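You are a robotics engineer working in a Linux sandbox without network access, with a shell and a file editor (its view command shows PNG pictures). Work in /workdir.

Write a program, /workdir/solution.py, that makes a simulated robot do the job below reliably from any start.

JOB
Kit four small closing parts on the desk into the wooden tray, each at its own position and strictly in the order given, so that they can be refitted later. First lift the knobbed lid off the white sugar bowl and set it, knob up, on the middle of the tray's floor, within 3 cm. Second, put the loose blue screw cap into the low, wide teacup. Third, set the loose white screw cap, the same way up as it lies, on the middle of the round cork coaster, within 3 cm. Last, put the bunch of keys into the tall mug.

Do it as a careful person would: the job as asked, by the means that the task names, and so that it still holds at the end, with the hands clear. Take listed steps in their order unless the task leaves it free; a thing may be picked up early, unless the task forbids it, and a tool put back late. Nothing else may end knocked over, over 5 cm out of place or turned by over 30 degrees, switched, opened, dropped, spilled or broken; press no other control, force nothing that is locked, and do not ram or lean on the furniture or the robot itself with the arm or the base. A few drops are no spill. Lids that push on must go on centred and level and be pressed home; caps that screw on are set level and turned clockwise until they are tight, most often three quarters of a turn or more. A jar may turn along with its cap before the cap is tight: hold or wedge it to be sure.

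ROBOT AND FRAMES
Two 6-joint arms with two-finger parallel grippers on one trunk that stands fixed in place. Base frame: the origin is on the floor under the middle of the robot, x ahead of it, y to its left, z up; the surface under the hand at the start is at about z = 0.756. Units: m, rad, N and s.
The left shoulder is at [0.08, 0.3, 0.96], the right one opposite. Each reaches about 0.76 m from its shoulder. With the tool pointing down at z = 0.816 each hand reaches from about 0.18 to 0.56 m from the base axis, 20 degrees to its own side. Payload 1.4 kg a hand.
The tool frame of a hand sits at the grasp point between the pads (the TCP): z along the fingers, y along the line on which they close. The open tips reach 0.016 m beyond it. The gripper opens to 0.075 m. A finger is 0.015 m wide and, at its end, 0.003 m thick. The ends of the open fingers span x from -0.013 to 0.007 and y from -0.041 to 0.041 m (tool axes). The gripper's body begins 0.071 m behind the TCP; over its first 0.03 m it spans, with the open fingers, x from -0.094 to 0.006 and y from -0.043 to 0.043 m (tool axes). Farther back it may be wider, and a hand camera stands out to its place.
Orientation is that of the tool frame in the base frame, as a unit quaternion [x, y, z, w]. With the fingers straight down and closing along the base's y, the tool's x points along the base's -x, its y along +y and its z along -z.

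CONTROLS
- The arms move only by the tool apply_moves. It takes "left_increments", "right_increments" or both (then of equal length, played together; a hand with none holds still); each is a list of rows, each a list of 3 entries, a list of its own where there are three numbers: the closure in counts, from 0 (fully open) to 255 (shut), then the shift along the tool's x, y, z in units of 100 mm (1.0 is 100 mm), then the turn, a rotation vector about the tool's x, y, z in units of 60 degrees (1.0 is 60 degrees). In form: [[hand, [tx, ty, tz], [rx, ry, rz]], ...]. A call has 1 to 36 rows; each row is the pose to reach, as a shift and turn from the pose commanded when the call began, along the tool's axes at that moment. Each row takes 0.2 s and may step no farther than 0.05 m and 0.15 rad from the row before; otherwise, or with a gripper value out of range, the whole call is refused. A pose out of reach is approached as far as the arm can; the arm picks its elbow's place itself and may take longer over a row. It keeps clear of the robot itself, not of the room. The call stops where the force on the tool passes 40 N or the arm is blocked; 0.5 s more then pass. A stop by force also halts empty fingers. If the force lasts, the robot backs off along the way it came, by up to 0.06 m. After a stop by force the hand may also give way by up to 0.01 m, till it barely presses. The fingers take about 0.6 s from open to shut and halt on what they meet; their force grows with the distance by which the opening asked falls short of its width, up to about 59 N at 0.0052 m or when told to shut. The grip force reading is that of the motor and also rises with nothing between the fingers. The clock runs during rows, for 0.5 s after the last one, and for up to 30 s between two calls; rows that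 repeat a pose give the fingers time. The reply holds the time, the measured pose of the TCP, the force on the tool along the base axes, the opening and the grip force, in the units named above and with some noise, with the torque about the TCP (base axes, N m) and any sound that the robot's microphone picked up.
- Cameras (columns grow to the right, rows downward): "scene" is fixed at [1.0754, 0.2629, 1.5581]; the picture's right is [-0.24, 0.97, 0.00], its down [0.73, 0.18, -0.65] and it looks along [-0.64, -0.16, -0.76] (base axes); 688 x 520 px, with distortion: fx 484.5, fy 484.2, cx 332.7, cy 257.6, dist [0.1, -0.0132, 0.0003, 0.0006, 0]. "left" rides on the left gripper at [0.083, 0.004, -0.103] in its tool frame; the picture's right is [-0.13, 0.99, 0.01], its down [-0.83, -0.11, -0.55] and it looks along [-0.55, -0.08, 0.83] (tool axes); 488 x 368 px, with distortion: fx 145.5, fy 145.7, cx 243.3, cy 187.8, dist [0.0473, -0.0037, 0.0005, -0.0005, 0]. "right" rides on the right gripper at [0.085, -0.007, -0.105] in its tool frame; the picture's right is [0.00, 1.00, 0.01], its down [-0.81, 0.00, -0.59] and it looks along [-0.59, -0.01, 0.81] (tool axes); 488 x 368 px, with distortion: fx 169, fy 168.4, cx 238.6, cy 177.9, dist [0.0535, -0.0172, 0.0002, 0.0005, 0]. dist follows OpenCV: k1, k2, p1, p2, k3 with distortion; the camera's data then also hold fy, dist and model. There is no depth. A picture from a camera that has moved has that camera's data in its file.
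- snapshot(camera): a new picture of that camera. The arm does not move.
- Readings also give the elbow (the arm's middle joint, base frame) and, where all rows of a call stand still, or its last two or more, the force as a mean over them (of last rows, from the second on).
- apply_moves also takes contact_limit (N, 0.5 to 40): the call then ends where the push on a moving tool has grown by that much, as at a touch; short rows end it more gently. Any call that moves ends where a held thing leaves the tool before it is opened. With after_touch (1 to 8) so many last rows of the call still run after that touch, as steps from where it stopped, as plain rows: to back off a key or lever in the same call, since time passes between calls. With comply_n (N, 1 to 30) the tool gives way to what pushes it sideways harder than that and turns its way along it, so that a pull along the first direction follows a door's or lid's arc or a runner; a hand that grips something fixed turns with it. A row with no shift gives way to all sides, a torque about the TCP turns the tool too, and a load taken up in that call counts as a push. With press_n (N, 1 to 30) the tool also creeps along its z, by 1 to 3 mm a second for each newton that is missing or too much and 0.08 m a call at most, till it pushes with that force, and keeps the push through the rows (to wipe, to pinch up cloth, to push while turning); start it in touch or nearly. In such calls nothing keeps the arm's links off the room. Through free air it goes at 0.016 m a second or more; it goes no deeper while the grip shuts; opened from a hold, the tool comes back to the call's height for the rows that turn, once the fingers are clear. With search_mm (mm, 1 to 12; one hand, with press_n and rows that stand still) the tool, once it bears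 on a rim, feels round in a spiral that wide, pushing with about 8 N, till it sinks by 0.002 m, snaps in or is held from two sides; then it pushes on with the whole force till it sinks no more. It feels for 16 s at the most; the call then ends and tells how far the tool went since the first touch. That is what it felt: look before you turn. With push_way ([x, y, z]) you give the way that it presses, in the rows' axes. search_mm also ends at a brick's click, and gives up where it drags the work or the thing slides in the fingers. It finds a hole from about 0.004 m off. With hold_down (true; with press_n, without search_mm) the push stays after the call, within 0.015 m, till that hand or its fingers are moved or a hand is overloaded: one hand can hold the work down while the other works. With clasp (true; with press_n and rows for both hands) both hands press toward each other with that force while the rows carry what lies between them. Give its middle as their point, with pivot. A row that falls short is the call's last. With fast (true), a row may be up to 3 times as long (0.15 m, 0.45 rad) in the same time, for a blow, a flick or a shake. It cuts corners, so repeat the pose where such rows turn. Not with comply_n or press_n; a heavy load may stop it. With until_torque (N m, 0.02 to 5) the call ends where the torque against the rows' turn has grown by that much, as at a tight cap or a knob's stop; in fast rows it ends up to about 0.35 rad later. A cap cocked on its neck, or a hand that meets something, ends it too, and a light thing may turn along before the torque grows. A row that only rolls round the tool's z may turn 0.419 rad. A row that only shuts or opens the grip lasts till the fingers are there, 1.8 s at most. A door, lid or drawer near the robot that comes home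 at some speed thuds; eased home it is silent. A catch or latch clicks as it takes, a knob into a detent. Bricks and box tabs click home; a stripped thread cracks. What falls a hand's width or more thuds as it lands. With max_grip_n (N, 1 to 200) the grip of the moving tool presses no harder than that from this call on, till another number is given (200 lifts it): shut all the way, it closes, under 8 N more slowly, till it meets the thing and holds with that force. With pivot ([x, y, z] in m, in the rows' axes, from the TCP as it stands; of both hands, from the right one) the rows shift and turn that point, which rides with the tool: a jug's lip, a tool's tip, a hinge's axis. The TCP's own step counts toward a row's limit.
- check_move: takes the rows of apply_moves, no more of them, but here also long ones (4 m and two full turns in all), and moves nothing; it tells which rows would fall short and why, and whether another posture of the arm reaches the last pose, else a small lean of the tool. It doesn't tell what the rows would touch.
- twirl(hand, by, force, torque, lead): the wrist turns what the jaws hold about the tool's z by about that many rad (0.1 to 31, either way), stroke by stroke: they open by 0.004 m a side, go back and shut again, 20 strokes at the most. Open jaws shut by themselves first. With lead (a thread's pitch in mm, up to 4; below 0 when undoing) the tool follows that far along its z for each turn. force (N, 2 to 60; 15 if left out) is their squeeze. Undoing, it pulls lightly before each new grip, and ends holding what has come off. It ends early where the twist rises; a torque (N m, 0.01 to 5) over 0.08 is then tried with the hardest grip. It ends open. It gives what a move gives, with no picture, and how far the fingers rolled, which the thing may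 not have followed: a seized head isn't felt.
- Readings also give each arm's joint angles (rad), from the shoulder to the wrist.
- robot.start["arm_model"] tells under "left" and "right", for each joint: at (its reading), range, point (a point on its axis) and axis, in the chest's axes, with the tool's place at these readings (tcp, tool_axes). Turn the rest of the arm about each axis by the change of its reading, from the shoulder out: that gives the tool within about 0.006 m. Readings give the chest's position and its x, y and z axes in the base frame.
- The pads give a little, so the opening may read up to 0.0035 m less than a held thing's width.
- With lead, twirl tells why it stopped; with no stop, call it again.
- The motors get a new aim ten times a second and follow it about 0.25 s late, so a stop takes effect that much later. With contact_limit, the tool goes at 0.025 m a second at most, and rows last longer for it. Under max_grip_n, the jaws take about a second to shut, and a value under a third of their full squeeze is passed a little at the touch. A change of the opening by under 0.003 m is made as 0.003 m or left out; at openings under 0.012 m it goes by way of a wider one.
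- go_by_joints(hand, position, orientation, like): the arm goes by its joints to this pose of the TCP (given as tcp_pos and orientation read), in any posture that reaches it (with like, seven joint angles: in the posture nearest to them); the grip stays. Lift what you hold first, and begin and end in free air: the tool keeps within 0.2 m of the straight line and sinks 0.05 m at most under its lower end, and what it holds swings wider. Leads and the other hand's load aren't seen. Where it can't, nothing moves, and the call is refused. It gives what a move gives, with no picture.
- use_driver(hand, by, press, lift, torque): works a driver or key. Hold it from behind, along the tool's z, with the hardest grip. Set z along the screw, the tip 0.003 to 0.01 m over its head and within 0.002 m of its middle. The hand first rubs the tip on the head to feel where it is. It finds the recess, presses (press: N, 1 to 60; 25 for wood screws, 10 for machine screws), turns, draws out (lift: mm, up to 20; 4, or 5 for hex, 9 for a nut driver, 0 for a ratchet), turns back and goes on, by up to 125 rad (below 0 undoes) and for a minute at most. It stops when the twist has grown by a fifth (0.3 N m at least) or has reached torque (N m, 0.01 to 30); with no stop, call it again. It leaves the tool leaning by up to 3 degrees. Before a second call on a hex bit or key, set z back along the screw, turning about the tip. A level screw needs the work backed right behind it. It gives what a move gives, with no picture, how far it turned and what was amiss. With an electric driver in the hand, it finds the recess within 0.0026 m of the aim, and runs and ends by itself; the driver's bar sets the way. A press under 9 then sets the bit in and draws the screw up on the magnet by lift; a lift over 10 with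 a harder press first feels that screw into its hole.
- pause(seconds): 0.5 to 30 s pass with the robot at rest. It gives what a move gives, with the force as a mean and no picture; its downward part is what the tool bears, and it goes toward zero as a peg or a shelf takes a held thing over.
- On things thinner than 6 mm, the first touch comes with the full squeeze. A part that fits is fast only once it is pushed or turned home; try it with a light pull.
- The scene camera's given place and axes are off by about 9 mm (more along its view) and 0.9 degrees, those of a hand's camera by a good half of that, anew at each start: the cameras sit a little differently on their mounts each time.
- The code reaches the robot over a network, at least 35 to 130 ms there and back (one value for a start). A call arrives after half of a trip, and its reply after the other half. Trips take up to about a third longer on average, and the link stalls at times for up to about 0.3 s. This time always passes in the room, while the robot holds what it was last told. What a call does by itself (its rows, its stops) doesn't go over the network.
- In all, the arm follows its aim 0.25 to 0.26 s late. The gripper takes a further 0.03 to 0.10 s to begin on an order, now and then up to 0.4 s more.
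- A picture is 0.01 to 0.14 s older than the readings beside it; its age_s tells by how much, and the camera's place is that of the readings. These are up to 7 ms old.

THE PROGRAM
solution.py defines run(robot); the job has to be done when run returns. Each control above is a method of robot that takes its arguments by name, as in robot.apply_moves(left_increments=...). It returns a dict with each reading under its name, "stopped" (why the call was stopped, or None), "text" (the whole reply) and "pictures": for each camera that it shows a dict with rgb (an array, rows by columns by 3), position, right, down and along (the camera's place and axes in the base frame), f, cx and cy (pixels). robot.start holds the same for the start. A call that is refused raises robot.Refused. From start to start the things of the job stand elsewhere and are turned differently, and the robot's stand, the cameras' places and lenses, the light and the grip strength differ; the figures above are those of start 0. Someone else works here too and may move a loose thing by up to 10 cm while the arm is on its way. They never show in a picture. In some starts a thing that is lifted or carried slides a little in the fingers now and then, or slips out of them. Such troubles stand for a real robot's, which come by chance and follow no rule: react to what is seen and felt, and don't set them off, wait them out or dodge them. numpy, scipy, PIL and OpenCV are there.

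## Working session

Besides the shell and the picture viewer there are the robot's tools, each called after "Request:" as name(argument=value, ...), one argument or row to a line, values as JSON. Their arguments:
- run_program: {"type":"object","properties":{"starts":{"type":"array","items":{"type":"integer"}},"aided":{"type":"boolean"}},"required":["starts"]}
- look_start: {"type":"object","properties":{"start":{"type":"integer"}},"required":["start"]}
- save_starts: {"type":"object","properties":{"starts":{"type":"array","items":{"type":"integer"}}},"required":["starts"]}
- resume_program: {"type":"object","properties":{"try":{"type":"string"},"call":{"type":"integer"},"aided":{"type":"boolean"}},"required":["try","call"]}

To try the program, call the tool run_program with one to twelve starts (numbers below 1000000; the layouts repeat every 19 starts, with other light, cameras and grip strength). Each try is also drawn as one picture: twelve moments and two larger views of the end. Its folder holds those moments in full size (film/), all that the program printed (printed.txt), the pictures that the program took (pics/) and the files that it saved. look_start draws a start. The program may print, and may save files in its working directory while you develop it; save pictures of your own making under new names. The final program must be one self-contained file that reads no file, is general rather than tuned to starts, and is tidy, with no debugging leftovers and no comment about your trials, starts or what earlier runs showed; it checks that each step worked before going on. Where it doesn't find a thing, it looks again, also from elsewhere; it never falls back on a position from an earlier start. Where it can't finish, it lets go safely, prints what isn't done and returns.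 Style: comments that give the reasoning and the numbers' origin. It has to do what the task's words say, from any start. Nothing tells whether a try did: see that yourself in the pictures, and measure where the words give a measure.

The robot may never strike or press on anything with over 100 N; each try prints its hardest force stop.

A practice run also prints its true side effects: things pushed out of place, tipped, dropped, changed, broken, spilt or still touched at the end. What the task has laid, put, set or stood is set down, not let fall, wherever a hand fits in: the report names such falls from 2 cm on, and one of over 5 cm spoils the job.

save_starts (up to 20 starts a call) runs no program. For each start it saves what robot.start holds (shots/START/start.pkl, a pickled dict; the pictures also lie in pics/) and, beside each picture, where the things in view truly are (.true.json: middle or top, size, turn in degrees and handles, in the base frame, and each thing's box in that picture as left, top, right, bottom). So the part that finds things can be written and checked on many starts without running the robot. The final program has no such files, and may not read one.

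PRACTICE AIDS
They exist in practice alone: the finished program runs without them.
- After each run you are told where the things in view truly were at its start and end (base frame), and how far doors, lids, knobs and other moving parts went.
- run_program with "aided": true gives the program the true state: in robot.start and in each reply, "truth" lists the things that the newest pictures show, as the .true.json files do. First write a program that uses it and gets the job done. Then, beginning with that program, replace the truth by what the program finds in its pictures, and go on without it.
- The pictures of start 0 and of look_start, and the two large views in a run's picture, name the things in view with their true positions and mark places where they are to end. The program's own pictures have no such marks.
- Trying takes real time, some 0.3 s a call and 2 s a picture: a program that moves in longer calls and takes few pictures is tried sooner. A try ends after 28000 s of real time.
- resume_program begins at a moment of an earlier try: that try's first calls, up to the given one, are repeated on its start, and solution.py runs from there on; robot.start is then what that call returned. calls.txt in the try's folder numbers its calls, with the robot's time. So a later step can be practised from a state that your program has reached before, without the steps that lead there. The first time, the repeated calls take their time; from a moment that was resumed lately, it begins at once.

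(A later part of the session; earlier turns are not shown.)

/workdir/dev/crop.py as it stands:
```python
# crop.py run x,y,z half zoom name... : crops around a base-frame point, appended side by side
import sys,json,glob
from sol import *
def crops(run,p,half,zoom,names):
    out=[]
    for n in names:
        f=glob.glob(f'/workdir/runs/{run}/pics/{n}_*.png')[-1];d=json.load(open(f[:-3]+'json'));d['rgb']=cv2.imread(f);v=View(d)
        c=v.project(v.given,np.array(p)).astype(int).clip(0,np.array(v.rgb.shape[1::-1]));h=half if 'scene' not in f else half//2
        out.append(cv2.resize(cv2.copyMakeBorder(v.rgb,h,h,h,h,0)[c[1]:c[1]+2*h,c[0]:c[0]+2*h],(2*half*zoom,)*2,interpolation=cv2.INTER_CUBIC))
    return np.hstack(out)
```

Request:
run_program(
  starts=[200,201,202,203,204,205,206,207,208,209,210,211],
)

```text
start 200: the program ran to its end; ended at 226 s after 160 calls; force stops 0; side effects: none; picture: runs/039_start200/film.png
truly, at the start (base frame, m): sugar bowl lid middle [0.388, 0.005, 0.828], turned 71.0 degrees; wooden tray middle [0.607, 0.109, 0.783], turned -43.0 degrees; bottle cap middle [0.572, -0.147, 0.759], turned -133.0 degrees; teacup middle [0.688, -0.009, 0.792], turned -133.0 degrees; bottle cap middle [0.285, 0.092, 0.759], turned -134.0 degrees; coaster middle [0.456, 0.152, 0.764], turned -133.0 degrees; bunch of keys middle [0.455, -0.083, 0.755], turned -7.0 degrees; mug middle [0.546, 0.235, 0.809], turned -133.0 degrees; teaspoon middle [0.35, 0.327, 0.759], turned -156.0 degrees; blue cleaning cloth middle [0.288, 0.449, 0.763], its own corners [[0.29, 0.546, 0.755], [0.281, 0.542, 0.761], [0.262, 0.546, 0.762], [0.292, 0.544, 0.77]], 29% lying open; sugar bowl middle [0.388, 0.005, 0.785], turned -152.0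 degrees; kettle lid middle [0.498, 0.589, 0.967], turned to -0.0 degrees (shut 0.0, open 82.0); kettle middle [0.478, 0.608, 0.866], turned 137.0 degrees; kettle base middle [0.501, 0.587, 0.764], turned 137.0 degrees; sponge middle [0.197, 0.538, 0.768]; kettle switch middle [0.525, 0.696, 0.79], turned to 0.0 degrees (shut 0.0, open 14.0)
truly, at the end (base frame, m): sugar bowl lid middle [0.607, 0.109, 0.779], turned 113.0 degrees; wooden tray middle [0.607, 0.109, 0.783], turned -43.0 degrees; bottle cap middle [0.692, -0.001, 0.775], turned -128.0 degrees; teacup middle [0.688, -0.009, 0.792], turned -132.0 degrees; bottle cap middle [0.451, 0.153, 0.774], turned -126.0 degrees; coaster middle [0.456, 0.152, 0.764], turned -133.0 degrees; bunch of keys middle [0.553, 0.247, 0.791], turned 48.0 degrees; mug middle [0.546, 0.235, 0.809], turned -133.0 degrees; teaspoon middle [0.35, 0.327, 0.759], turned -156.0 degrees; blue cleaning cloth middle [0.288, 0.449, 0.763], its own corners [[0.29, 0.546, 0.755], [0.281, 0.542, 0.761], [0.262, 0.546, 0.762], [0.292, 0.544, 0.77]], 29% lying open; sponge middle [0.197, 0.538, 0.768]; kettle lid middle [0.498, 0.589, 0.967], turned to -0.0 degrees (shut 0.0, open 82.0); desk left drawer middle [0.173, 0.374, 0.65], slid to 0.0 (shut 0.0, open 0.35); sugar bowl middle [0.387, 0.005, 0.785], turned -153.0 degrees; kettle middle [0.478, 0.608, 0.866], turned 137.0 degrees; spray bottle trigger middle [0.104, 0.691, 0.977], turned to -0.0 degrees (shut 0.0, open 20.0)
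truly, parts that move: kettle lid turns from 0 (shut) to 82 (open) degrees: -0 at the start, -0 to -0 on the way, -0 at the end; kettle switch turns from 0 (shut) to 14 (open) degrees: 0 at the start, 0 to 0 on the way, 0 at the end; spray bottle trigger turns from 0 (shut) to 20 (open) degrees: -0 at the start, -0 to -0 on the way, -0 at the end; desk left drawer slides from 0 (shut) to 350 (open) mm: 0 at the start, 0 to 0 on the way, 0 at the end
All four parts are kitted.

start 201: the program ran to its end; ended at 239 s after 177 calls; force stops 0; side effects: none; picture: runs/039_start201/film.png
truly, at the start (base frame, m): sugar bowl lid middle [0.362, -0.054, 0.841], turned 4.0 degrees; wooden tray middle [0.599, 0.034, 0.796], turned -48.0 degrees; bottle cap middle [0.524, -0.22, 0.772], turned -141.0 degrees; teacup middle [0.669, -0.092, 0.805], turned -138.0 degrees; bottle cap middle [0.291, 0.044, 0.772], turned -133.0 degrees; coaster middle [0.454, 0.092, 0.777], turned -138.0 degrees; bunch of keys middle [0.454, -0.163, 0.768], turned -136.0 degrees; mug middle [0.552, 0.166, 0.821], turned -138.0 degrees; teaspoon middle [0.404, 0.331, 0.772], turned -131.0 degrees; blue cleaning cloth middle [0.316, 0.404, 0.776], its own corners [[0.328, 0.501, 0.768], [0.319, 0.497, 0.774], [0.3, 0.503, 0.775], [0.33, 0.498, 0.783]], 29% lying open; sugar bowl middle [0.362, -0.054, 0.797], turned -156.0 degrees; kettle middle [0.521, 0.544, 0.879], turned 132.0 degrees; kettle lid middle [0.539, 0.523, 0.98], turned to -0.0 degrees (shut 0.0, open 82.0); kettle base middle [0.542, 0.52, 0.776], turned 132.0 degrees; sponge middle [0.224, 0.52, 0.781]; desk left drawer middle [0.195, 0.341, 0.663], slid to 0.0 (shut 0.0, open 0.35)
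truly, at the end (base frame, m): sugar bowl lid middle [0.598, 0.034, 0.792], turned 50.0 degrees; wooden tray middle [0.599, 0.034, 0.796], turned -48.0 degrees; bottle cap middle [0.681, -0.083, 0.788], turned -139.0 degrees; teacup middle [0.669, -0.092, 0.805], turned -138.0 degrees; bottle cap middle [0.451, 0.096, 0.787], turned -128.0 degrees; coaster middle [0.454, 0.092, 0.777], turned -138.0 degrees; bunch of keys middle [0.564, 0.186, 0.813], turned -42.0 degrees; mug middle [0.552, 0.166, 0.821], turned -139.0 degrees; blue cleaning cloth middle [0.316, 0.404, 0.776], its own corners [[0.328, 0.501, 0.768], [0.319, 0.497, 0.774], [0.3, 0.503, 0.775], [0.33, 0.498, 0.783]], 29% lying open; teaspoon middle [0.404, 0.331, 0.772], turned -131.0 degrees; sponge middle [0.224, 0.52, 0.781]; sugar bowl middle [0.362, -0.052, 0.797], turned -155.0 degrees; kettle lid middle [0.539, 0.523, 0.98], turned to -0.0 degrees (shut 0.0, open 82.0); desk left drawer middle [0.195, 0.341, 0.663], slid to 0.0 (shut 0.0, open 0.35); kettle middle [0.521, 0.544, 0.879], turned 132.0 degrees; spray bottle trigger middle [0.091, 0.65, 0.99], turned to -0.0 degrees (shut 0.0, open 20.0)
truly, parts that move: kettle lid turns from 0 (shut) to 82 (open) degrees: -0 at the start, -0 to -0 on the way, -0 at the end; desk left drawer slides from 0 (shut) to 350 (open) mm: 0 at the start, 0 to 0 on the way, 0 at the end; spray bottle trigger turns from 0 (shut) to 20 (open) degrees: -0 at the start, -0 to -0 on the way, -0 at the end
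Setback: the fingers missed the keys.
All four parts are kitted.

start 202: the program ran to its end; ended at 250 s after 177 calls; force stops 0; side effects: none; picture: runs/039_start202/film.png
truly, at the start (base frame, m): sugar bowl lid middle [0.517, 0.297, 0.845], turned -49.0 degrees; wooden tray middle [0.627, 0.062, 0.8], turned -130.0 degrees; bottle cap middle [0.37, 0.09, 0.776], turned 143.0 degrees; teacup middle [0.513, -0.025, 0.809], turned 140.0 degrees; bottle cap middle [0.609, 0.373, 0.776], turned 136.0 degrees; coaster middle [0.662, 0.215, 0.781], turned 140.0 degrees; bunch of keys middle [0.398, 0.165, 0.772], turned 3.0 degrees; mug middle [0.75, 0.129, 0.825], turned 140.0 degrees; crumpled tissue middle [0.458, -0.366, 0.78]; used glass middle [0.542, -0.275, 0.819], turned -168.0 degrees; crumpled tissue middle [0.468, -0.167, 0.782]; crumpled tissue middle [0.282, -0.407, 0.78]; leftover water bottle middle [0.606, -0.373, 0.875], turned -116.0 degrees; bottle cap middle [0.606, -0.373, 0.978], turned -116.0 degrees; crumpled tissue middle [0.323, -0.592, 0.78]; empty drink can middle [0.72, -0.402, 0.825], turned -165.0 degrees
truly, at the end (base frame, m): sugar bowl lid middle [0.627, 0.061, 0.796], turned -72.0 degrees; wooden tray middle [0.627, 0.062, 0.8], turned -130.0 degrees; teacup middle [0.514, -0.026, 0.809], turned 138.0 degrees; bottle cap middle [0.661, 0.216, 0.791], turned 172.0 degrees; coaster middle [0.662, 0.215, 0.781], turned 140.0 degrees; bunch of keys middle [0.765, 0.121, 0.815], turned -13.0 degrees; mug middle [0.75, 0.129, 0.825], turned 140.0 degrees; crumpled tissue middle [0.282, -0.407, 0.78]; crumpled tissue middle [0.458, -0.366, 0.78]; sugar bowl middle [0.514, 0.298, 0.801], turned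 160.0 degrees; crumpled tissue middle [0.468, -0.167, 0.782]; bottle cap middle [0.606, -0.373, 0.978], turned -116.0 degrees; used glass middle [0.542, -0.275, 0.819], turned -168.0 degrees; leftover water bottle middle [0.606, -0.373, 0.875], turned -116.0 degrees; crumpled tissue middle [0.323, -0.592, 0.78]
truly, parts that move: desk left drawer slides from 0 (shut) to 350 (open) mm: 0 at the start, 0 to 0 on the way, 0 at the end; kettle lid turns from 0 (shut) to 82 (open) degrees: -0 at the start, -0 to -0 on the way, -0 at the end
All four parts are kitted.

start 203: the program ran to its end; ended at 321 s after 213 calls; force stops 0; side effects: none; picture: runs/039_start203/film.png
truly, at the start (base frame, m): sugar bowl lid middle [0.522, 0.194, 0.845], turned 159.0 degrees; wooden tray middle [0.609, -0.037, 0.8], turned -137.0 degrees; bottle cap middle [0.357, 0.013, 0.776], turned 138.0 degrees; teacup middle [0.484, -0.109, 0.809], turned 133.0 degrees; bottle cap middle [0.627, 0.275, 0.776], turned 138.0 degrees; coaster middle [0.663, 0.11, 0.781], turned 133.0 degrees; bunch of keys middle [0.443, 0.133, 0.773], turned 156.0 degrees; mug middle [0.739, 0.014, 0.826], turned 133.0 degrees; crumpled tissue middle [0.421, -0.243, 0.782]; used glass middle [0.48, -0.355, 0.819], turned -175.0 degrees; crumpled tissue middle [0.385, -0.439, 0.78]; sugar bowl middle [0.522, 0.194, 0.802], turned 132.0 degrees; leftover water bottle middle [0.523, -0.476, 0.876], turned -125.0 degrees; bottle cap middle [0.523, -0.476, 0.979], turned -125.0 degrees; crumpled tissue middle [0.205, -0.457, 0.781]; empty water bottle middle [0.479, -0.596, 0.876], turned 150.0 degrees
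truly, at the end (base frame, m): sugar bowl lid middle [0.609, -0.038, 0.796], turned 138.0 degrees; wooden tray middle [0.609, -0.037, 0.8], turned -137.0 degrees; bottle cap middle [0.493, -0.116, 0.792], turned 124.0 degrees; teacup middle [0.484, -0.109, 0.809], turned 133.0 degrees; bottle cap middle [0.663, 0.108, 0.791], turned 153.0 degrees; coaster middle [0.663, 0.11, 0.781], turned 133.0 degrees; bunch of keys middle [0.749, 0.005, 0.809], turned -41.0 degrees; mug middle [0.739, 0.014, 0.826], turned 133.0 degrees; crumpled tissue middle [0.421, -0.243, 0.782]; crumpled tissue middle [0.205, -0.457, 0.781]; used glass middle [0.48, -0.355, 0.819], turned -175.0 degrees; crumpled tissue middle [0.385, -0.439, 0.78]; bottle cap middle [0.523, -0.476, 0.979], turned -125.0 degrees; leftover water bottle middle [0.523, -0.476, 0.876], turned -125.0 degrees; sugar bowl middle [0.521, 0.196, 0.802], turned 135.0 degrees; empty water bottle middle [0.479, -0.596, 0.876], turned 150.0 degrees
truly, parts that move: desk left drawer slides from 0 (shut) to 350 (open) mm: 0 at the start, 0 to 0 on the way, 0 at the end
All four parts are kitted.

start 204: the program ran to its end; ended at 290 s after 192 calls; force stops 0; side effects: none; picture: runs/039_start204/film.png
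truly, at the start (base frame, m): sugar bowl lid middle [0.556, 0.151, 0.843], turned 123.0 degrees; wooden tray middle [0.616, -0.084, 0.798], turned -139.0 degrees; bottle cap middle [0.354, -0.006, 0.774], turned 135.0 degrees; teacup middle [0.489, -0.151, 0.807], turned 131.0 degrees; bottle cap middle [0.633, 0.222, 0.774], turned 125.0 degrees; coaster middle [0.676, 0.06, 0.779], turned 131.0 degrees; bunch of keys middle [0.434, 0.065, 0.77], turned 0.0 degrees; mug middle [0.748, -0.039, 0.823], turned 131.0 degrees; crumpled tissue middle [0.42, -0.283, 0.78]; used glass middle [0.473, -0.405, 0.817], turned 117.0 degrees; crumpled tissue middle [0.376, -0.477, 0.778]; sugar bowl middle [0.556, 0.151, 0.799], turned 125.0 degrees; leftover water bottle middle [0.513, -0.513, 0.873], turned -134.0 degrees; bottle cap middle [0.513, -0.513, 0.976], turned -134.0 degrees; crumpled tissue middle [0.196, -0.488, 0.778]; empty water bottle middle [0.458, -0.633, 0.873], turned 30.0 degrees
truly, at the end (base frame, m): sugar bowl lid middle [0.615, -0.084, 0.794], turned 156.0 degrees; wooden tray middle [0.616, -0.084, 0.798], turned -139.0 degrees; teacup middle [0.489, -0.151, 0.807], turned 129.0 degrees; bottle cap middle [0.674, 0.06, 0.789], turned 160.0 degrees; coaster middle [0.676, 0.06, 0.779], turned 131.0 degrees; mug middle [0.748, -0.039, 0.823], turned 131.0 degrees; crumpled tissue middle [0.42, -0.283, 0.78]; used glass middle [0.473, -0.405, 0.817], turned 117.0 degrees; crumpled tissue middle [0.196, -0.488, 0.778]; crumpled tissue middle [0.376, -0.477, 0.778]; bottle cap middle [0.513, -0.513, 0.976], turned -134.0 degrees; leftover water bottle middle [0.513, -0.513, 0.873], turned -134.0 degrees; sugar bowl middle [0.556, 0.15, 0.799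], turned 124.0 degrees; empty water bottle middle [0.458, -0.633, 0.873], turned 30.0 degrees; crumpled tissue middle [0.204, -0.677, 0.778]
truly, parts that move: kettle lid turns from 0 (shut) to 82 (open) degrees: -0 at the start, -0 to -0 on the way, -0 at the end
All four parts are kitted.

start 205: the program ran to its end; ended at 219 s after 169 calls; force stops 0; side effects: none; picture: runs/039_start205/film.png
truly, at the start (base frame, m): sugar bowl lid middle [0.484, 0.233, 0.83], turned 26.0 degrees; wooden tray middle [0.577, -0.014, 0.785], turned -137.0 degrees; bottle cap middle [0.329, 0.041, 0.761], turned 131.0 degrees; teacup middle [0.453, -0.085, 0.794], turned 133.0 degrees; bottle cap middle [0.601, 0.294, 0.761], turned 127.0 degrees; coaster middle [0.633, 0.133, 0.766], turned 133.0 degrees; bunch of keys middle [0.369, 0.151, 0.758], turned 173.0 degrees; mug middle [0.708, 0.036, 0.811], turned 133.0 degrees; used glass middle [0.452, -0.34, 0.804], turned -170.0 degrees; crumpled tissue middle [0.389, -0.219, 0.767]; sugar bowl middle [0.484, 0.233, 0.787], turned 140.0 degrees; crumpled tissue middle [0.352, -0.415, 0.765]; leftover water bottle middle [0.502, -0.46, 0.861], turned -130.0 degrees; bottle cap middle [0.502, -0.46, 0.964], turned -130.0 degrees; crumpled tissue middle [0.172, -0.432, 0.765]; empty drink can middle [0.615, -0.506, 0.809], turned -124.0 degrees
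truly, at the end (base frame, m): sugar bowl lid middle [0.577, -0.014, 0.781], turned 4.0 degrees; wooden tray middle [0.577, -0.014, 0.785], turned -137.0 degrees; bottle cap middle [0.46, -0.097, 0.777], turned 120.0 degrees; teacup middle [0.453, -0.085, 0.794], turned 132.0 degrees; bottle cap middle [0.633, 0.135, 0.776], turned 130.0 degrees; coaster middle [0.633, 0.133, 0.766], turned 133.0 degrees; bunch of keys middle [0.72, 0.029, 0.803], turned -123.0 degrees; mug middle [0.708, 0.036, 0.811], turned 133.0 degrees; bottle cap middle [0.502, -0.46, 0.964], turned -130.0 degrees; crumpled tissue middle [0.389, -0.219, 0.767]; used glass middle [0.452, -0.34, 0.804], turned -170.0 degrees; crumpled tissue middle [0.352, -0.415, 0.765]; crumpled tissue middle [0.172, -0.432, 0.765]; sugar bowl middle [0.482, 0.233, 0.787], turned 139.0 degrees; leftover water bottle middle [0.502, -0.46, 0.861], turned -130.0 degrees; crumpled tissue middle [0.188, -0.62, 0.766]
truly, parts that move: desk left drawer slides from 0 (shut) to 350 (open) mm: 0 at the start, 0 to 0 on the way, 0 at the end; kettle lid turns from 0 (shut) to 82 (open) degrees: -0 at the start, -0 to -0 on the way, -0 at the end
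All four parts are kitted.

start 206: the program ran to its end; ended at 220 s after 163 calls; force stops 0; side effects: none; picture: runs/039_start206/film.png
truly, at the start (base frame, m): sugar bowl lid middle [0.503, 0.211, 0.827], turned -97.0 degrees; wooden tray middle [0.597, -0.009, 0.782], turned -133.0 degrees; bottle cap middle [0.337, 0.026, 0.758], turned 139.0 degrees; teacup middle [0.478, -0.09, 0.791], turned 137.0 degrees; bottle cap middle [0.584, 0.316, 0.758], turned 134.0 degrees; coaster middle [0.642, 0.141, 0.763], turned 137.0 degrees; bunch of keys middle [0.389, 0.143, 0.754], turned -58.0 degrees; mug middle [0.724, 0.05, 0.807], turned 137.0 degrees; crumpled tissue middle [0.424, -0.228, 0.764]; used glass middle [0.49, -0.344, 0.801], turned 120.0 degrees; sugar bowl middle [0.503, 0.211, 0.783], turned 125.0 degrees; crumpled tissue middle [0.401, -0.426, 0.762]; leftover water bottle middle [0.559, -0.462, 0.857], turned -124.0 degrees; bottle cap middle [0.559, -0.462, 0.96], turned -124.0 degrees; crumpled tissue middle [0.223, -0.456, 0.762]; empty water bottle middle [0.483, -0.556, 0.857], turned 118.0 degrees
truly, at the end (base frame, m): sugar bowl lid middle [0.597, -0.01, 0.778], turned -114.0 degrees; wooden tray middle [0.597, -0.009, 0.782], turned -133.0 degrees; bottle cap middle [0.485, -0.097, 0.774], turned 124.0 degrees; teacup middle [0.478, -0.09, 0.791], turned 137.0 degrees; bottle cap middle [0.642, 0.141, 0.773], turned 138.0 degrees; coaster middle [0.642, 0.141, 0.763], turned 137.0 degrees; bunch of keys middle [0.734, 0.042, 0.791], turned -35.0 degrees; mug middle [0.724, 0.05, 0.807], turned 137.0 degrees; crumpled tissue middle [0.424, -0.228, 0.764]; crumpled tissue middle [0.223, -0.456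, 0.762]; crumpled tissue middle [0.401, -0.426, 0.762]; used glass middle [0.49, -0.344, 0.801], turned 120.0 degrees; bottle cap middle [0.559, -0.462, 0.96], turned -124.0 degrees; sugar bowl middle [0.502, 0.213, 0.783], turned 126.0 degrees; leftover water bottle middle [0.559, -0.462, 0.857], turned -124.0 degrees; empty water bottle middle [0.483, -0.556, 0.857], turned 118.0 degrees
truly, parts that move: desk left drawer slides from 0 (shut) to 350 (open) mm: 0 at the start, 0 to 0 on the way, 0 at the end; kettle lid turns from 0 (shut) to 82 (open) degrees: -0 at the start, -0 to -0 on the way, -0 at the end
All four parts are kitted.

start 207: the program ran to its end; ended at 244 s after 170 calls; force stops 0; side effects: none; picture: runs/039_start207/film.png
truly, at the start (base frame, m): sugar bowl lid middle [0.47, 0.268, 0.841], turned 17.0 degrees; wooden tray middle [0.591, 0.032, 0.796], turned -129.0 degrees; bottle cap middle [0.32, 0.053, 0.772], turned 140.0 degrees; teacup middle [0.478, -0.056, 0.805], turned 141.0 degrees; bottle cap middle [0.549, 0.348, 0.772], turned 142.0 degrees; coaster middle [0.626, 0.184, 0.777], turned 141.0 degrees; bunch of keys middle [0.369, 0.128, 0.768], turned -69.0 degrees; mug middle [0.714, 0.099, 0.821], turned 141.0 degrees; sugar bowl middle [0.47, 0.268, 0.797], turned 159.0 degrees; crumpled tissue middle [0.434, -0.198, 0.778]; crumpled tissue middle [0.424, -0.398, 0.776]; used glass middle [0.53, -0.313, 0.815], turned -168.0 degrees; leftover water bottle middle [0.578, -0.417, 0.871], turned -125.0 degrees; crumpled tissue middle [0.249, -0.439, 0.776]; bottle cap middle [0.578, -0.417, 0.974], turned -125.0 degrees; empty water bottle middle [0.533, -0.502, 0.871], turned 158.0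 degrees
truly, at the end (base frame, m): sugar bowl lid middle [0.592, 0.031, 0.792], turned -3.0 degrees; wooden tray middle [0.591, 0.032, 0.796], turned -129.0 degrees; teacup middle [0.478, -0.056, 0.805], turned 140.0 degrees; bottle cap middle [0.63, 0.186, 0.787], turned 175.0 degrees; coaster middle [0.626, 0.185, 0.777], turned 141.0 degrees; bunch of keys middle [0.723, 0.092, 0.806], turned -24.0 degrees; mug middle [0.714, 0.099, 0.821], turned 141.0 degrees; crumpled tissue middle [0.249, -0.439, 0.776]; sugar bowl middle [0.468, 0.268, 0.797], turned 158.0 degrees; crumpled tissue middle [0.434, -0.198, 0.778]; crumpled tissue middle [0.424, -0.398, 0.776]; bottle cap middle [0.578, -0.417, 0.974], turned -125.0 degrees; used glass middle [0.53, -0.313, 0.815], turned -168.0 degrees; leftover water bottle middle [0.578, -0.417, 0.871], turned -125.0 degrees; empty water bottle middle [0.533, -0.502, 0.871], turned 158.0 degrees; crumpled tissue middle [0.29, -0.624, 0.776]
truly, parts that move: desk left drawer slides from 0 (shut) to 350 (open) mm: 0 at the start, 0 to 0 on the way, 0 at the end; kettle lid turns from 0 (shut) to 82 (open) degrees: -0 at the start, -0 to -0 on the way, -0 at the end
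All four parts are kitted.

start 208: the program ran to its end; ended at 277 s after 196 calls; force stops 0; side effects: none; picture: runs/039_start208/film.png
truly, at the start (base frame, m): sugar bowl lid middle [0.466, 0.236, 0.84], turned -60.0 degrees; wooden tray middle [0.572, 0.003, 0.795], turned -135.0 degrees; bottle cap middle [0.3, 0.062, 0.771], turned 129.0 degrees; teacup middle [0.45, -0.073, 0.804], turned 135.0 degrees; bottle cap middle [0.57, 0.303, 0.771], turned 132.0 degrees; coaster middle [0.622, 0.151, 0.776], turned 135.0 degrees; bunch of keys middle [0.395, 0.13, 0.768], turned 155.0 degrees; mug middle [0.701, 0.058, 0.821], turned 135.0 degrees; used glass middle [0.468, -0.322, 0.814], turned 87.0 degrees; sugar bowl middle [0.466, 0.236, 0.797], turned 121.0 degrees; crumpled tissue middle [0.392, -0.21, 0.777]; crumpled tissue middle [0.362, -0.407, 0.775]; leftover water bottle middle [0.499, -0.453, 0.871], turned -120.0 degrees; bottle cap middle [0.499, -0.453, 0.974], turned -120.0 degrees; crumpled tissue middle [0.183, -0.431, 0.775]; empty drink can middle [0.634, -0.476, 0.822], turned -167.0 degrees
truly, at the end (base frame, m): sugar bowl lid middle [0.573, 0.004, 0.791], turned -84.0 degrees; wooden tray middle [0.572, 0.003, 0.795], turned -135.0 degrees; bottle cap middle [0.454, -0.084, 0.787], turned 95.0 degrees; teacup middle [0.45, -0.073, 0.804], turned 135.0 degrees; bottle cap middle [0.621, 0.152, 0.786], turned 133.0 degrees; coaster middle [0.621, 0.151, 0.776], turned 135.0 degrees; bunch of keys middle [0.71, 0.05, 0.804], turned -20.0 degrees; mug middle [0.701, 0.058, 0.821], turned 135.0 degrees; bottle cap middle [0.499, -0.453, 0.974], turned -120.0 degrees; crumpled tissue middle [0.392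, -0.21, 0.777]; crumpled tissue middle [0.362, -0.407, 0.775]; used glass middle [0.468, -0.322, 0.814], turned 87.0 degrees; crumpled tissue middle [0.183, -0.431, 0.775]; sugar bowl middle [0.465, 0.236, 0.797], turned 120.0 degrees; leftover water bottle middle [0.499, -0.453, 0.871], turned -120.0 degrees; empty water bottle middle [0.45, -0.602, 0.871], turned 177.0 degrees
All four parts are kitted.

start 209: the program ran to its end; ended at 245 s after 169 calls; force stops 0; side effects: none; picture: runs/039_start209/film.png
truly, at the start (base frame, m): sugar bowl lid middle [0.479, 0.268, 0.832], turned 44.0 degrees; wooden tray middle [0.593, 0.041, 0.787], turned -132.0 degrees; bottle cap middle [0.34, 0.068, 0.763], turned 143.0 degrees; teacup middle [0.477, -0.043, 0.796], turned 138.0 degrees; bottle cap middle [0.573, 0.34, 0.763], turned 136.0 degrees; coaster middle [0.634, 0.192, 0.768], turned 138.0 degrees; bunch of keys middle [0.362, 0.151, 0.759], turned 9.0 degrees; mug middle [0.718, 0.103, 0.812], turned 138.0 degrees; sugar bowl middle [0.479, 0.268, 0.788], turned 150.0 degrees; used glass middle [0.499, -0.287, 0.806], turned 170.0 degrees; crumpled tissue middle [0.409, -0.382, 0.767]; crumpled tissue middle [0.427, -0.183, 0.769]; leftover water bottle middle [0.544, -0.415, 0.862], turned -120.0 degrees; bottle cap middle [0.544, -0.415, 0.965], turned -120.0 degrees; crumpled tissue middle [0.232, -0.417, 0.767]; empty drink can middle [0.673, -0.431, 0.818], turned -94.0 degrees
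truly, at the end (base frame, m): sugar bowl lid middle [0.593, 0.039, 0.783], turned 22.0 degrees; wooden tray middle [0.593, 0.041, 0.787], turned -132.0 degrees; teacup middle [0.477, -0.043, 0.796], turned 138.0 degrees; bottle cap middle [0.636, 0.191, 0.778], turned 176.0 degrees; coaster middle [0.633, 0.192, 0.768], turned 138.0 degrees; bunch of keys middle [0.736, 0.095, 0.804], turned -21.0 degrees; mug middle [0.718, 0.103, 0.812], turned 138.0 degrees; crumpled tissue middle [0.232, -0.417, 0.767]; bottle cap middle [0.544, -0.415, 0.965], turned -120.0 degrees; crumpled tissue middle [0.409, -0.382, 0.767]; sugar bowl middle [0.478, 0.269, 0.788], turned 151.0 degrees; crumpled tissue middle [0.427, -0.183, 0.769]; used glass middle [0.499, -0.287, 0.806], turned 170.0 degrees; leftover water bottle middle [0.544, -0.415, 0.862], turned -120.0 degrees; crumpled tissue middle [0.267, -0.602, 0.767]
All four parts are kitted.

start 210: the program ran to its end; ended at 217 s after 156 calls; force stops 0; side effects: none; picture: runs/039_start210/film.png
truly, at the start (base frame, m): sugar bowl lid middle [0.405, -0.042, 0.844], turned 37.0 degrees; wooden tray middle [0.645, 0.017, 0.799], turned -50.0 degrees; bottle cap middle [0.569, -0.243, 0.775], turned -139.0 degrees; teacup middle [0.71, -0.111, 0.808], turned -140.0 degrees; bottle cap middle [0.328, 0.055, 0.775], turned -136.0 degrees; coaster middle [0.502, 0.081, 0.78], turned -140.0 degrees; bunch of keys middle [0.491, -0.17, 0.771], turned 89.0 degrees; mug middle [0.602, 0.151, 0.824], turned -140.0 degrees; blue cleaning cloth middle [0.375, 0.397, 0.779], its own corners [[0.39, 0.494, 0.771], [0.38, 0.49, 0.776], [0.361, 0.496, 0.778], [0.391, 0.491, 0.785]], 29% lying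 open; teaspoon middle [0.52, 0.284, 0.775], turned -138.0 degrees; desk left drawer middle [0.251, 0.338, 0.665], slid to 0.0 (shut 0.0, open 0.35); sugar bowl middle [0.405, -0.042, 0.8], turned -158.0 degrees; kettle middle [0.584, 0.53, 0.882], turned 130.0 degrees; sponge middle [0.225, 0.525, 0.784]; kettle lid middle [0.601, 0.508, 0.982], turned to -0.0 degrees (shut 0.0, open 82.0); kettle base middle [0.604, 0.506, 0.779], turned 130.0 degrees
truly, at the end (base frame, m): sugar bowl lid middle [0.646, 0.017, 0.795], turned 78.0 degrees; wooden tray middle [0.645, 0.017, 0.799], turned -50.0 degrees; bottle cap middle [0.723, -0.101, 0.791], turned -128.0 degrees; teacup middle [0.71, -0.111, 0.808], turned -140.0 degrees; bottle cap middle [0.499, 0.083, 0.79], turned -140.0 degrees; coaster middle [0.502, 0.081, 0.78], turned -140.0 degrees; bunch of keys middle [0.616, 0.167, 0.815], turned 38.0 degrees; mug middle [0.602, 0.151, 0.824], turned -140.0 degrees; blue cleaning cloth middle [0.375, 0.397, 0.779], its own corners [[0.39, 0.494, 0.771], [0.38, 0.49, 0.776], [0.361, 0.496, 0.778], [0.391, 0.491, 0.785]], 29% lying open; sponge middle [0.225, 0.525, 0.784]; teaspoon middle [0.52, 0.284, 0.775], turned -138.0 degrees; desk left drawer middle [0.251, 0.338, 0.665], slid to 0.0 (shut 0.0, open 0.35); spray bottle middle [0.152, 0.602, 0.903], turned -89.0 degrees; sugar bowl middle [0.403, -0.041, 0.8], turned -159.0 degrees; kettle lid middle [0.601, 0.508, 0.982], turned to -0.0 degrees (shut 0.0, open 82.0); kettle middle [0.584, 0.53, 0.882], turned 130.0 degrees
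truly, parts that move: desk left drawer slides from 0 (shut) to 350 (open) mm: 0 at the start, 0 to 0 on the way, 0 at the end; kettle lid turns from 0 (shut) to 82 (open) degrees: -0 at the start, -0 to -0 on the way, -0 at the end; spray bottle trigger turns from 0 (shut) to 20 (open) degrees: -0 at the start, -0 to -0 on the way, -0 at the end; table lamp switch slides from 0 (shut) to 2 (open) mm: -0 at the start, -0 to -0 on the way, -0 at the end
All four parts are kitted.

start 211: the program ran to its end; ended at 214 s after 173 calls; force stops 0; side effects: none; picture: runs/039_start211/film.png
truly, at the start (base frame, m): sugar bowl lid middle [0.49, 0.083, 0.834], turned 1.0 degrees; wooden tray middle [0.706, -0.019, 0.789], turned -91.0 degrees; bottle cap middle [0.49, -0.156, 0.765], turned 174.0 degrees; teacup middle [0.672, -0.159, 0.798], turned 179.0 degrees; bottle cap middle [0.495, 0.211, 0.765], turned 178.0 degrees; coaster middle [0.638, 0.122, 0.77], turned 179.0 degrees; bunch of keys middle [0.491, -0.031, 0.762], turned 8.0 degrees; mug middle [0.76, 0.11, 0.815], turned 179.0 degrees; sugar bowl middle [0.49, 0.083, 0.791], turned 173.0 degrees; crumpled tissue middle [0.726, -0.297, 0.771]; teaspoon middle [0.756, 0.26, 0.765], turned 168.0 degrees; desk left drawer middle [0.615, 0.481, 0.656], slid to 0.0 (shut 0.0, open 0.35); blue cleaning cloth middle [0.747, 0.445, 0.77], its own corners [[0.821, 0.509, 0.761], [0.812, 0.512, 0.767], [0.802, 0.529, 0.768], [0.821, 0.506, 0.776]], 29% lying open; sponge middle [0.715, 0.596, 0.774]
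truly, at the end (base frame, m): sugar bowl lid middle [0.691, -0.027, 0.785], turned -44.0 degrees; wooden tray middle [0.706, -0.019, 0.789], turned -91.0 degrees; bottle cap middle [0.687, -0.158, 0.781], turned 170.0 degrees; teacup middle [0.672, -0.159, 0.798], turned 179.0 degrees; bottle cap middle [0.641, 0.118, 0.78], turned 172.0 degrees; coaster middle [0.638, 0.122, 0.77], turned 179.0 degrees; bunch of keys middle [0.78, 0.111, 0.805], turned -20.0 degrees; mug middle [0.76, 0.11, 0.815], turned 179.0 degrees; sugar bowl middle [0.486, 0.081, 0.791], turned 174.0 degrees
truly, parts that move: desk left drawer slides from 0 (shut) to 350 (open) mm: 0 at the start, 0 to 0 on the way, 0 at the end; kettle lid turns from 0 (shut) to 82 (open) degrees: -0 at the start, -0 to -0 on the way, -0 at the end
All four parts are kitted.
```

```bash
cd /workdir && cmp solution.py final.py && cmp solution.py runs/039_start211/solution.py && echo same; for s in 201 202 204 207 209; do echo $s; ls runs/039_start$s/pics/*.png | xargs -n1 basename | sed 's/_\(.\).*/\1/' | tail -22 | tr '\n' ' '; echo; done
```

```text
same
201
066r 084s 085r 102s 103s 106s 107l 123s 124l 143s 144s 146s 147r 163s 165s 166r 182s 183r 199s 200s 201s 202s 
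202
069s 070r 089s 090r 111s 113r 116s 118s 119l 138s 139l 157s 158s 160s 161l 178s 179l 197s 198s 199s 201r 203s 
204
113s 114l 130s 131l 145s 146s 148s 149r 168s 169r 187s 189r 190s 194l 199r 204l 208r 212r 214s 215s 217r 219s 
207
068r 084s 085r 104s 106r 109s 112s 113l 132s 133l 151s 152s 154s 155l 170s 171l 186s 188l 190s 191s 193r 195s 
209
065r 083s 084r 102s 104r 107s 109s 110l 124s 125l 142s 143s 145s 146l 162s 163l 182s 184l 186s 187s 189r 191s 
```

```bash
cd /workdir/dev && python3 - <<'EOF'
from crop import *
a=np.hstack([crops('039_start202',(.523,-.034,.83),60,3,['201']),crops('039_start204',(.497,-.16,.83),60,3,['217']),crops('039_start207',(.487,-.064,.83),60,3,['193']),crops('039_start209',(.486,-.051,.82),60,3,['189'])])
b=np.hstack([crops('039_start204',(.76,-.053,.865),60,3,['189']),crops('039_start201',(.454,-.163,.768),180,1,['144','163']),crops('039_start211',(.68,.03,.78),180,1,[sorted(glob.glob('/workdir/runs/039_start211/pics/*scene.png'))[-1].split('/')[-1][:3]])])
cv2.imwrite('/workdir/v/chk3.png',np.vstack([a,b]))
EOF
```

```text
(no output)
```

View /workdir/v/chk3.png

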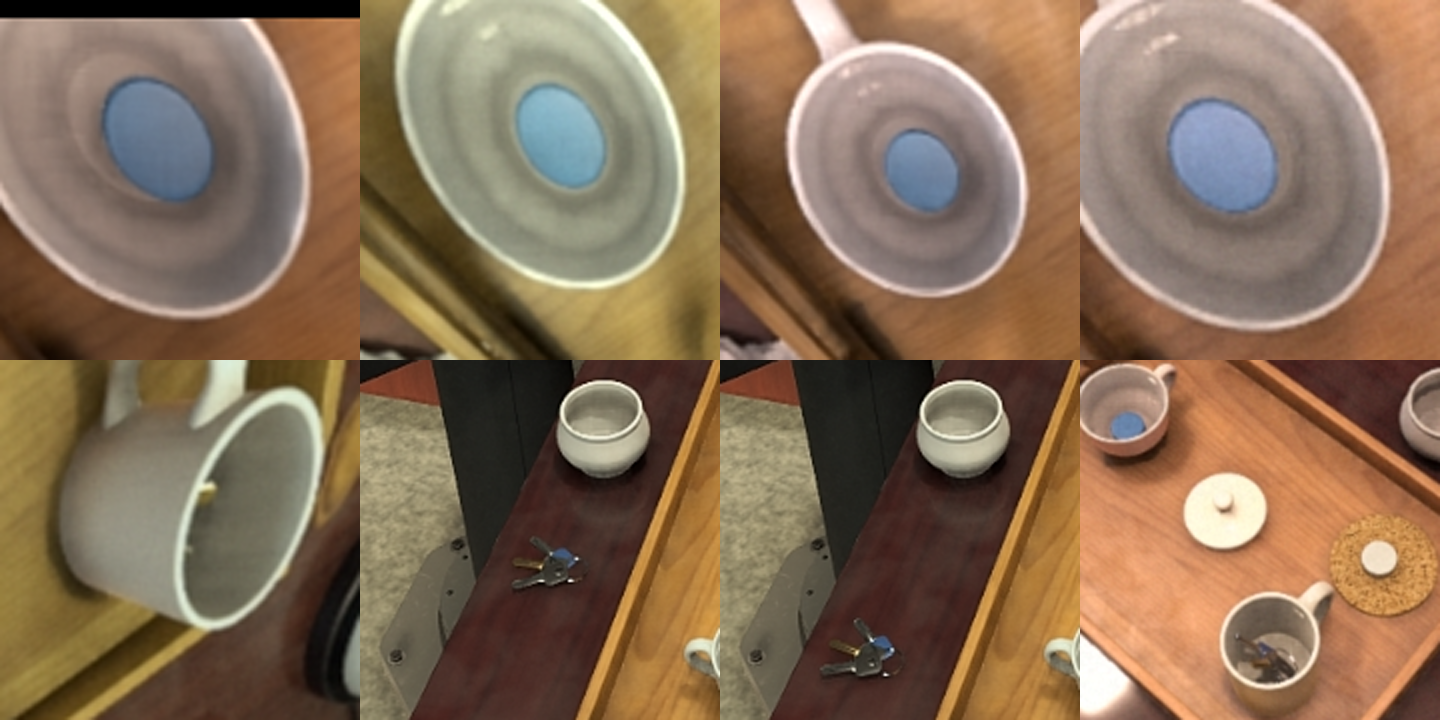

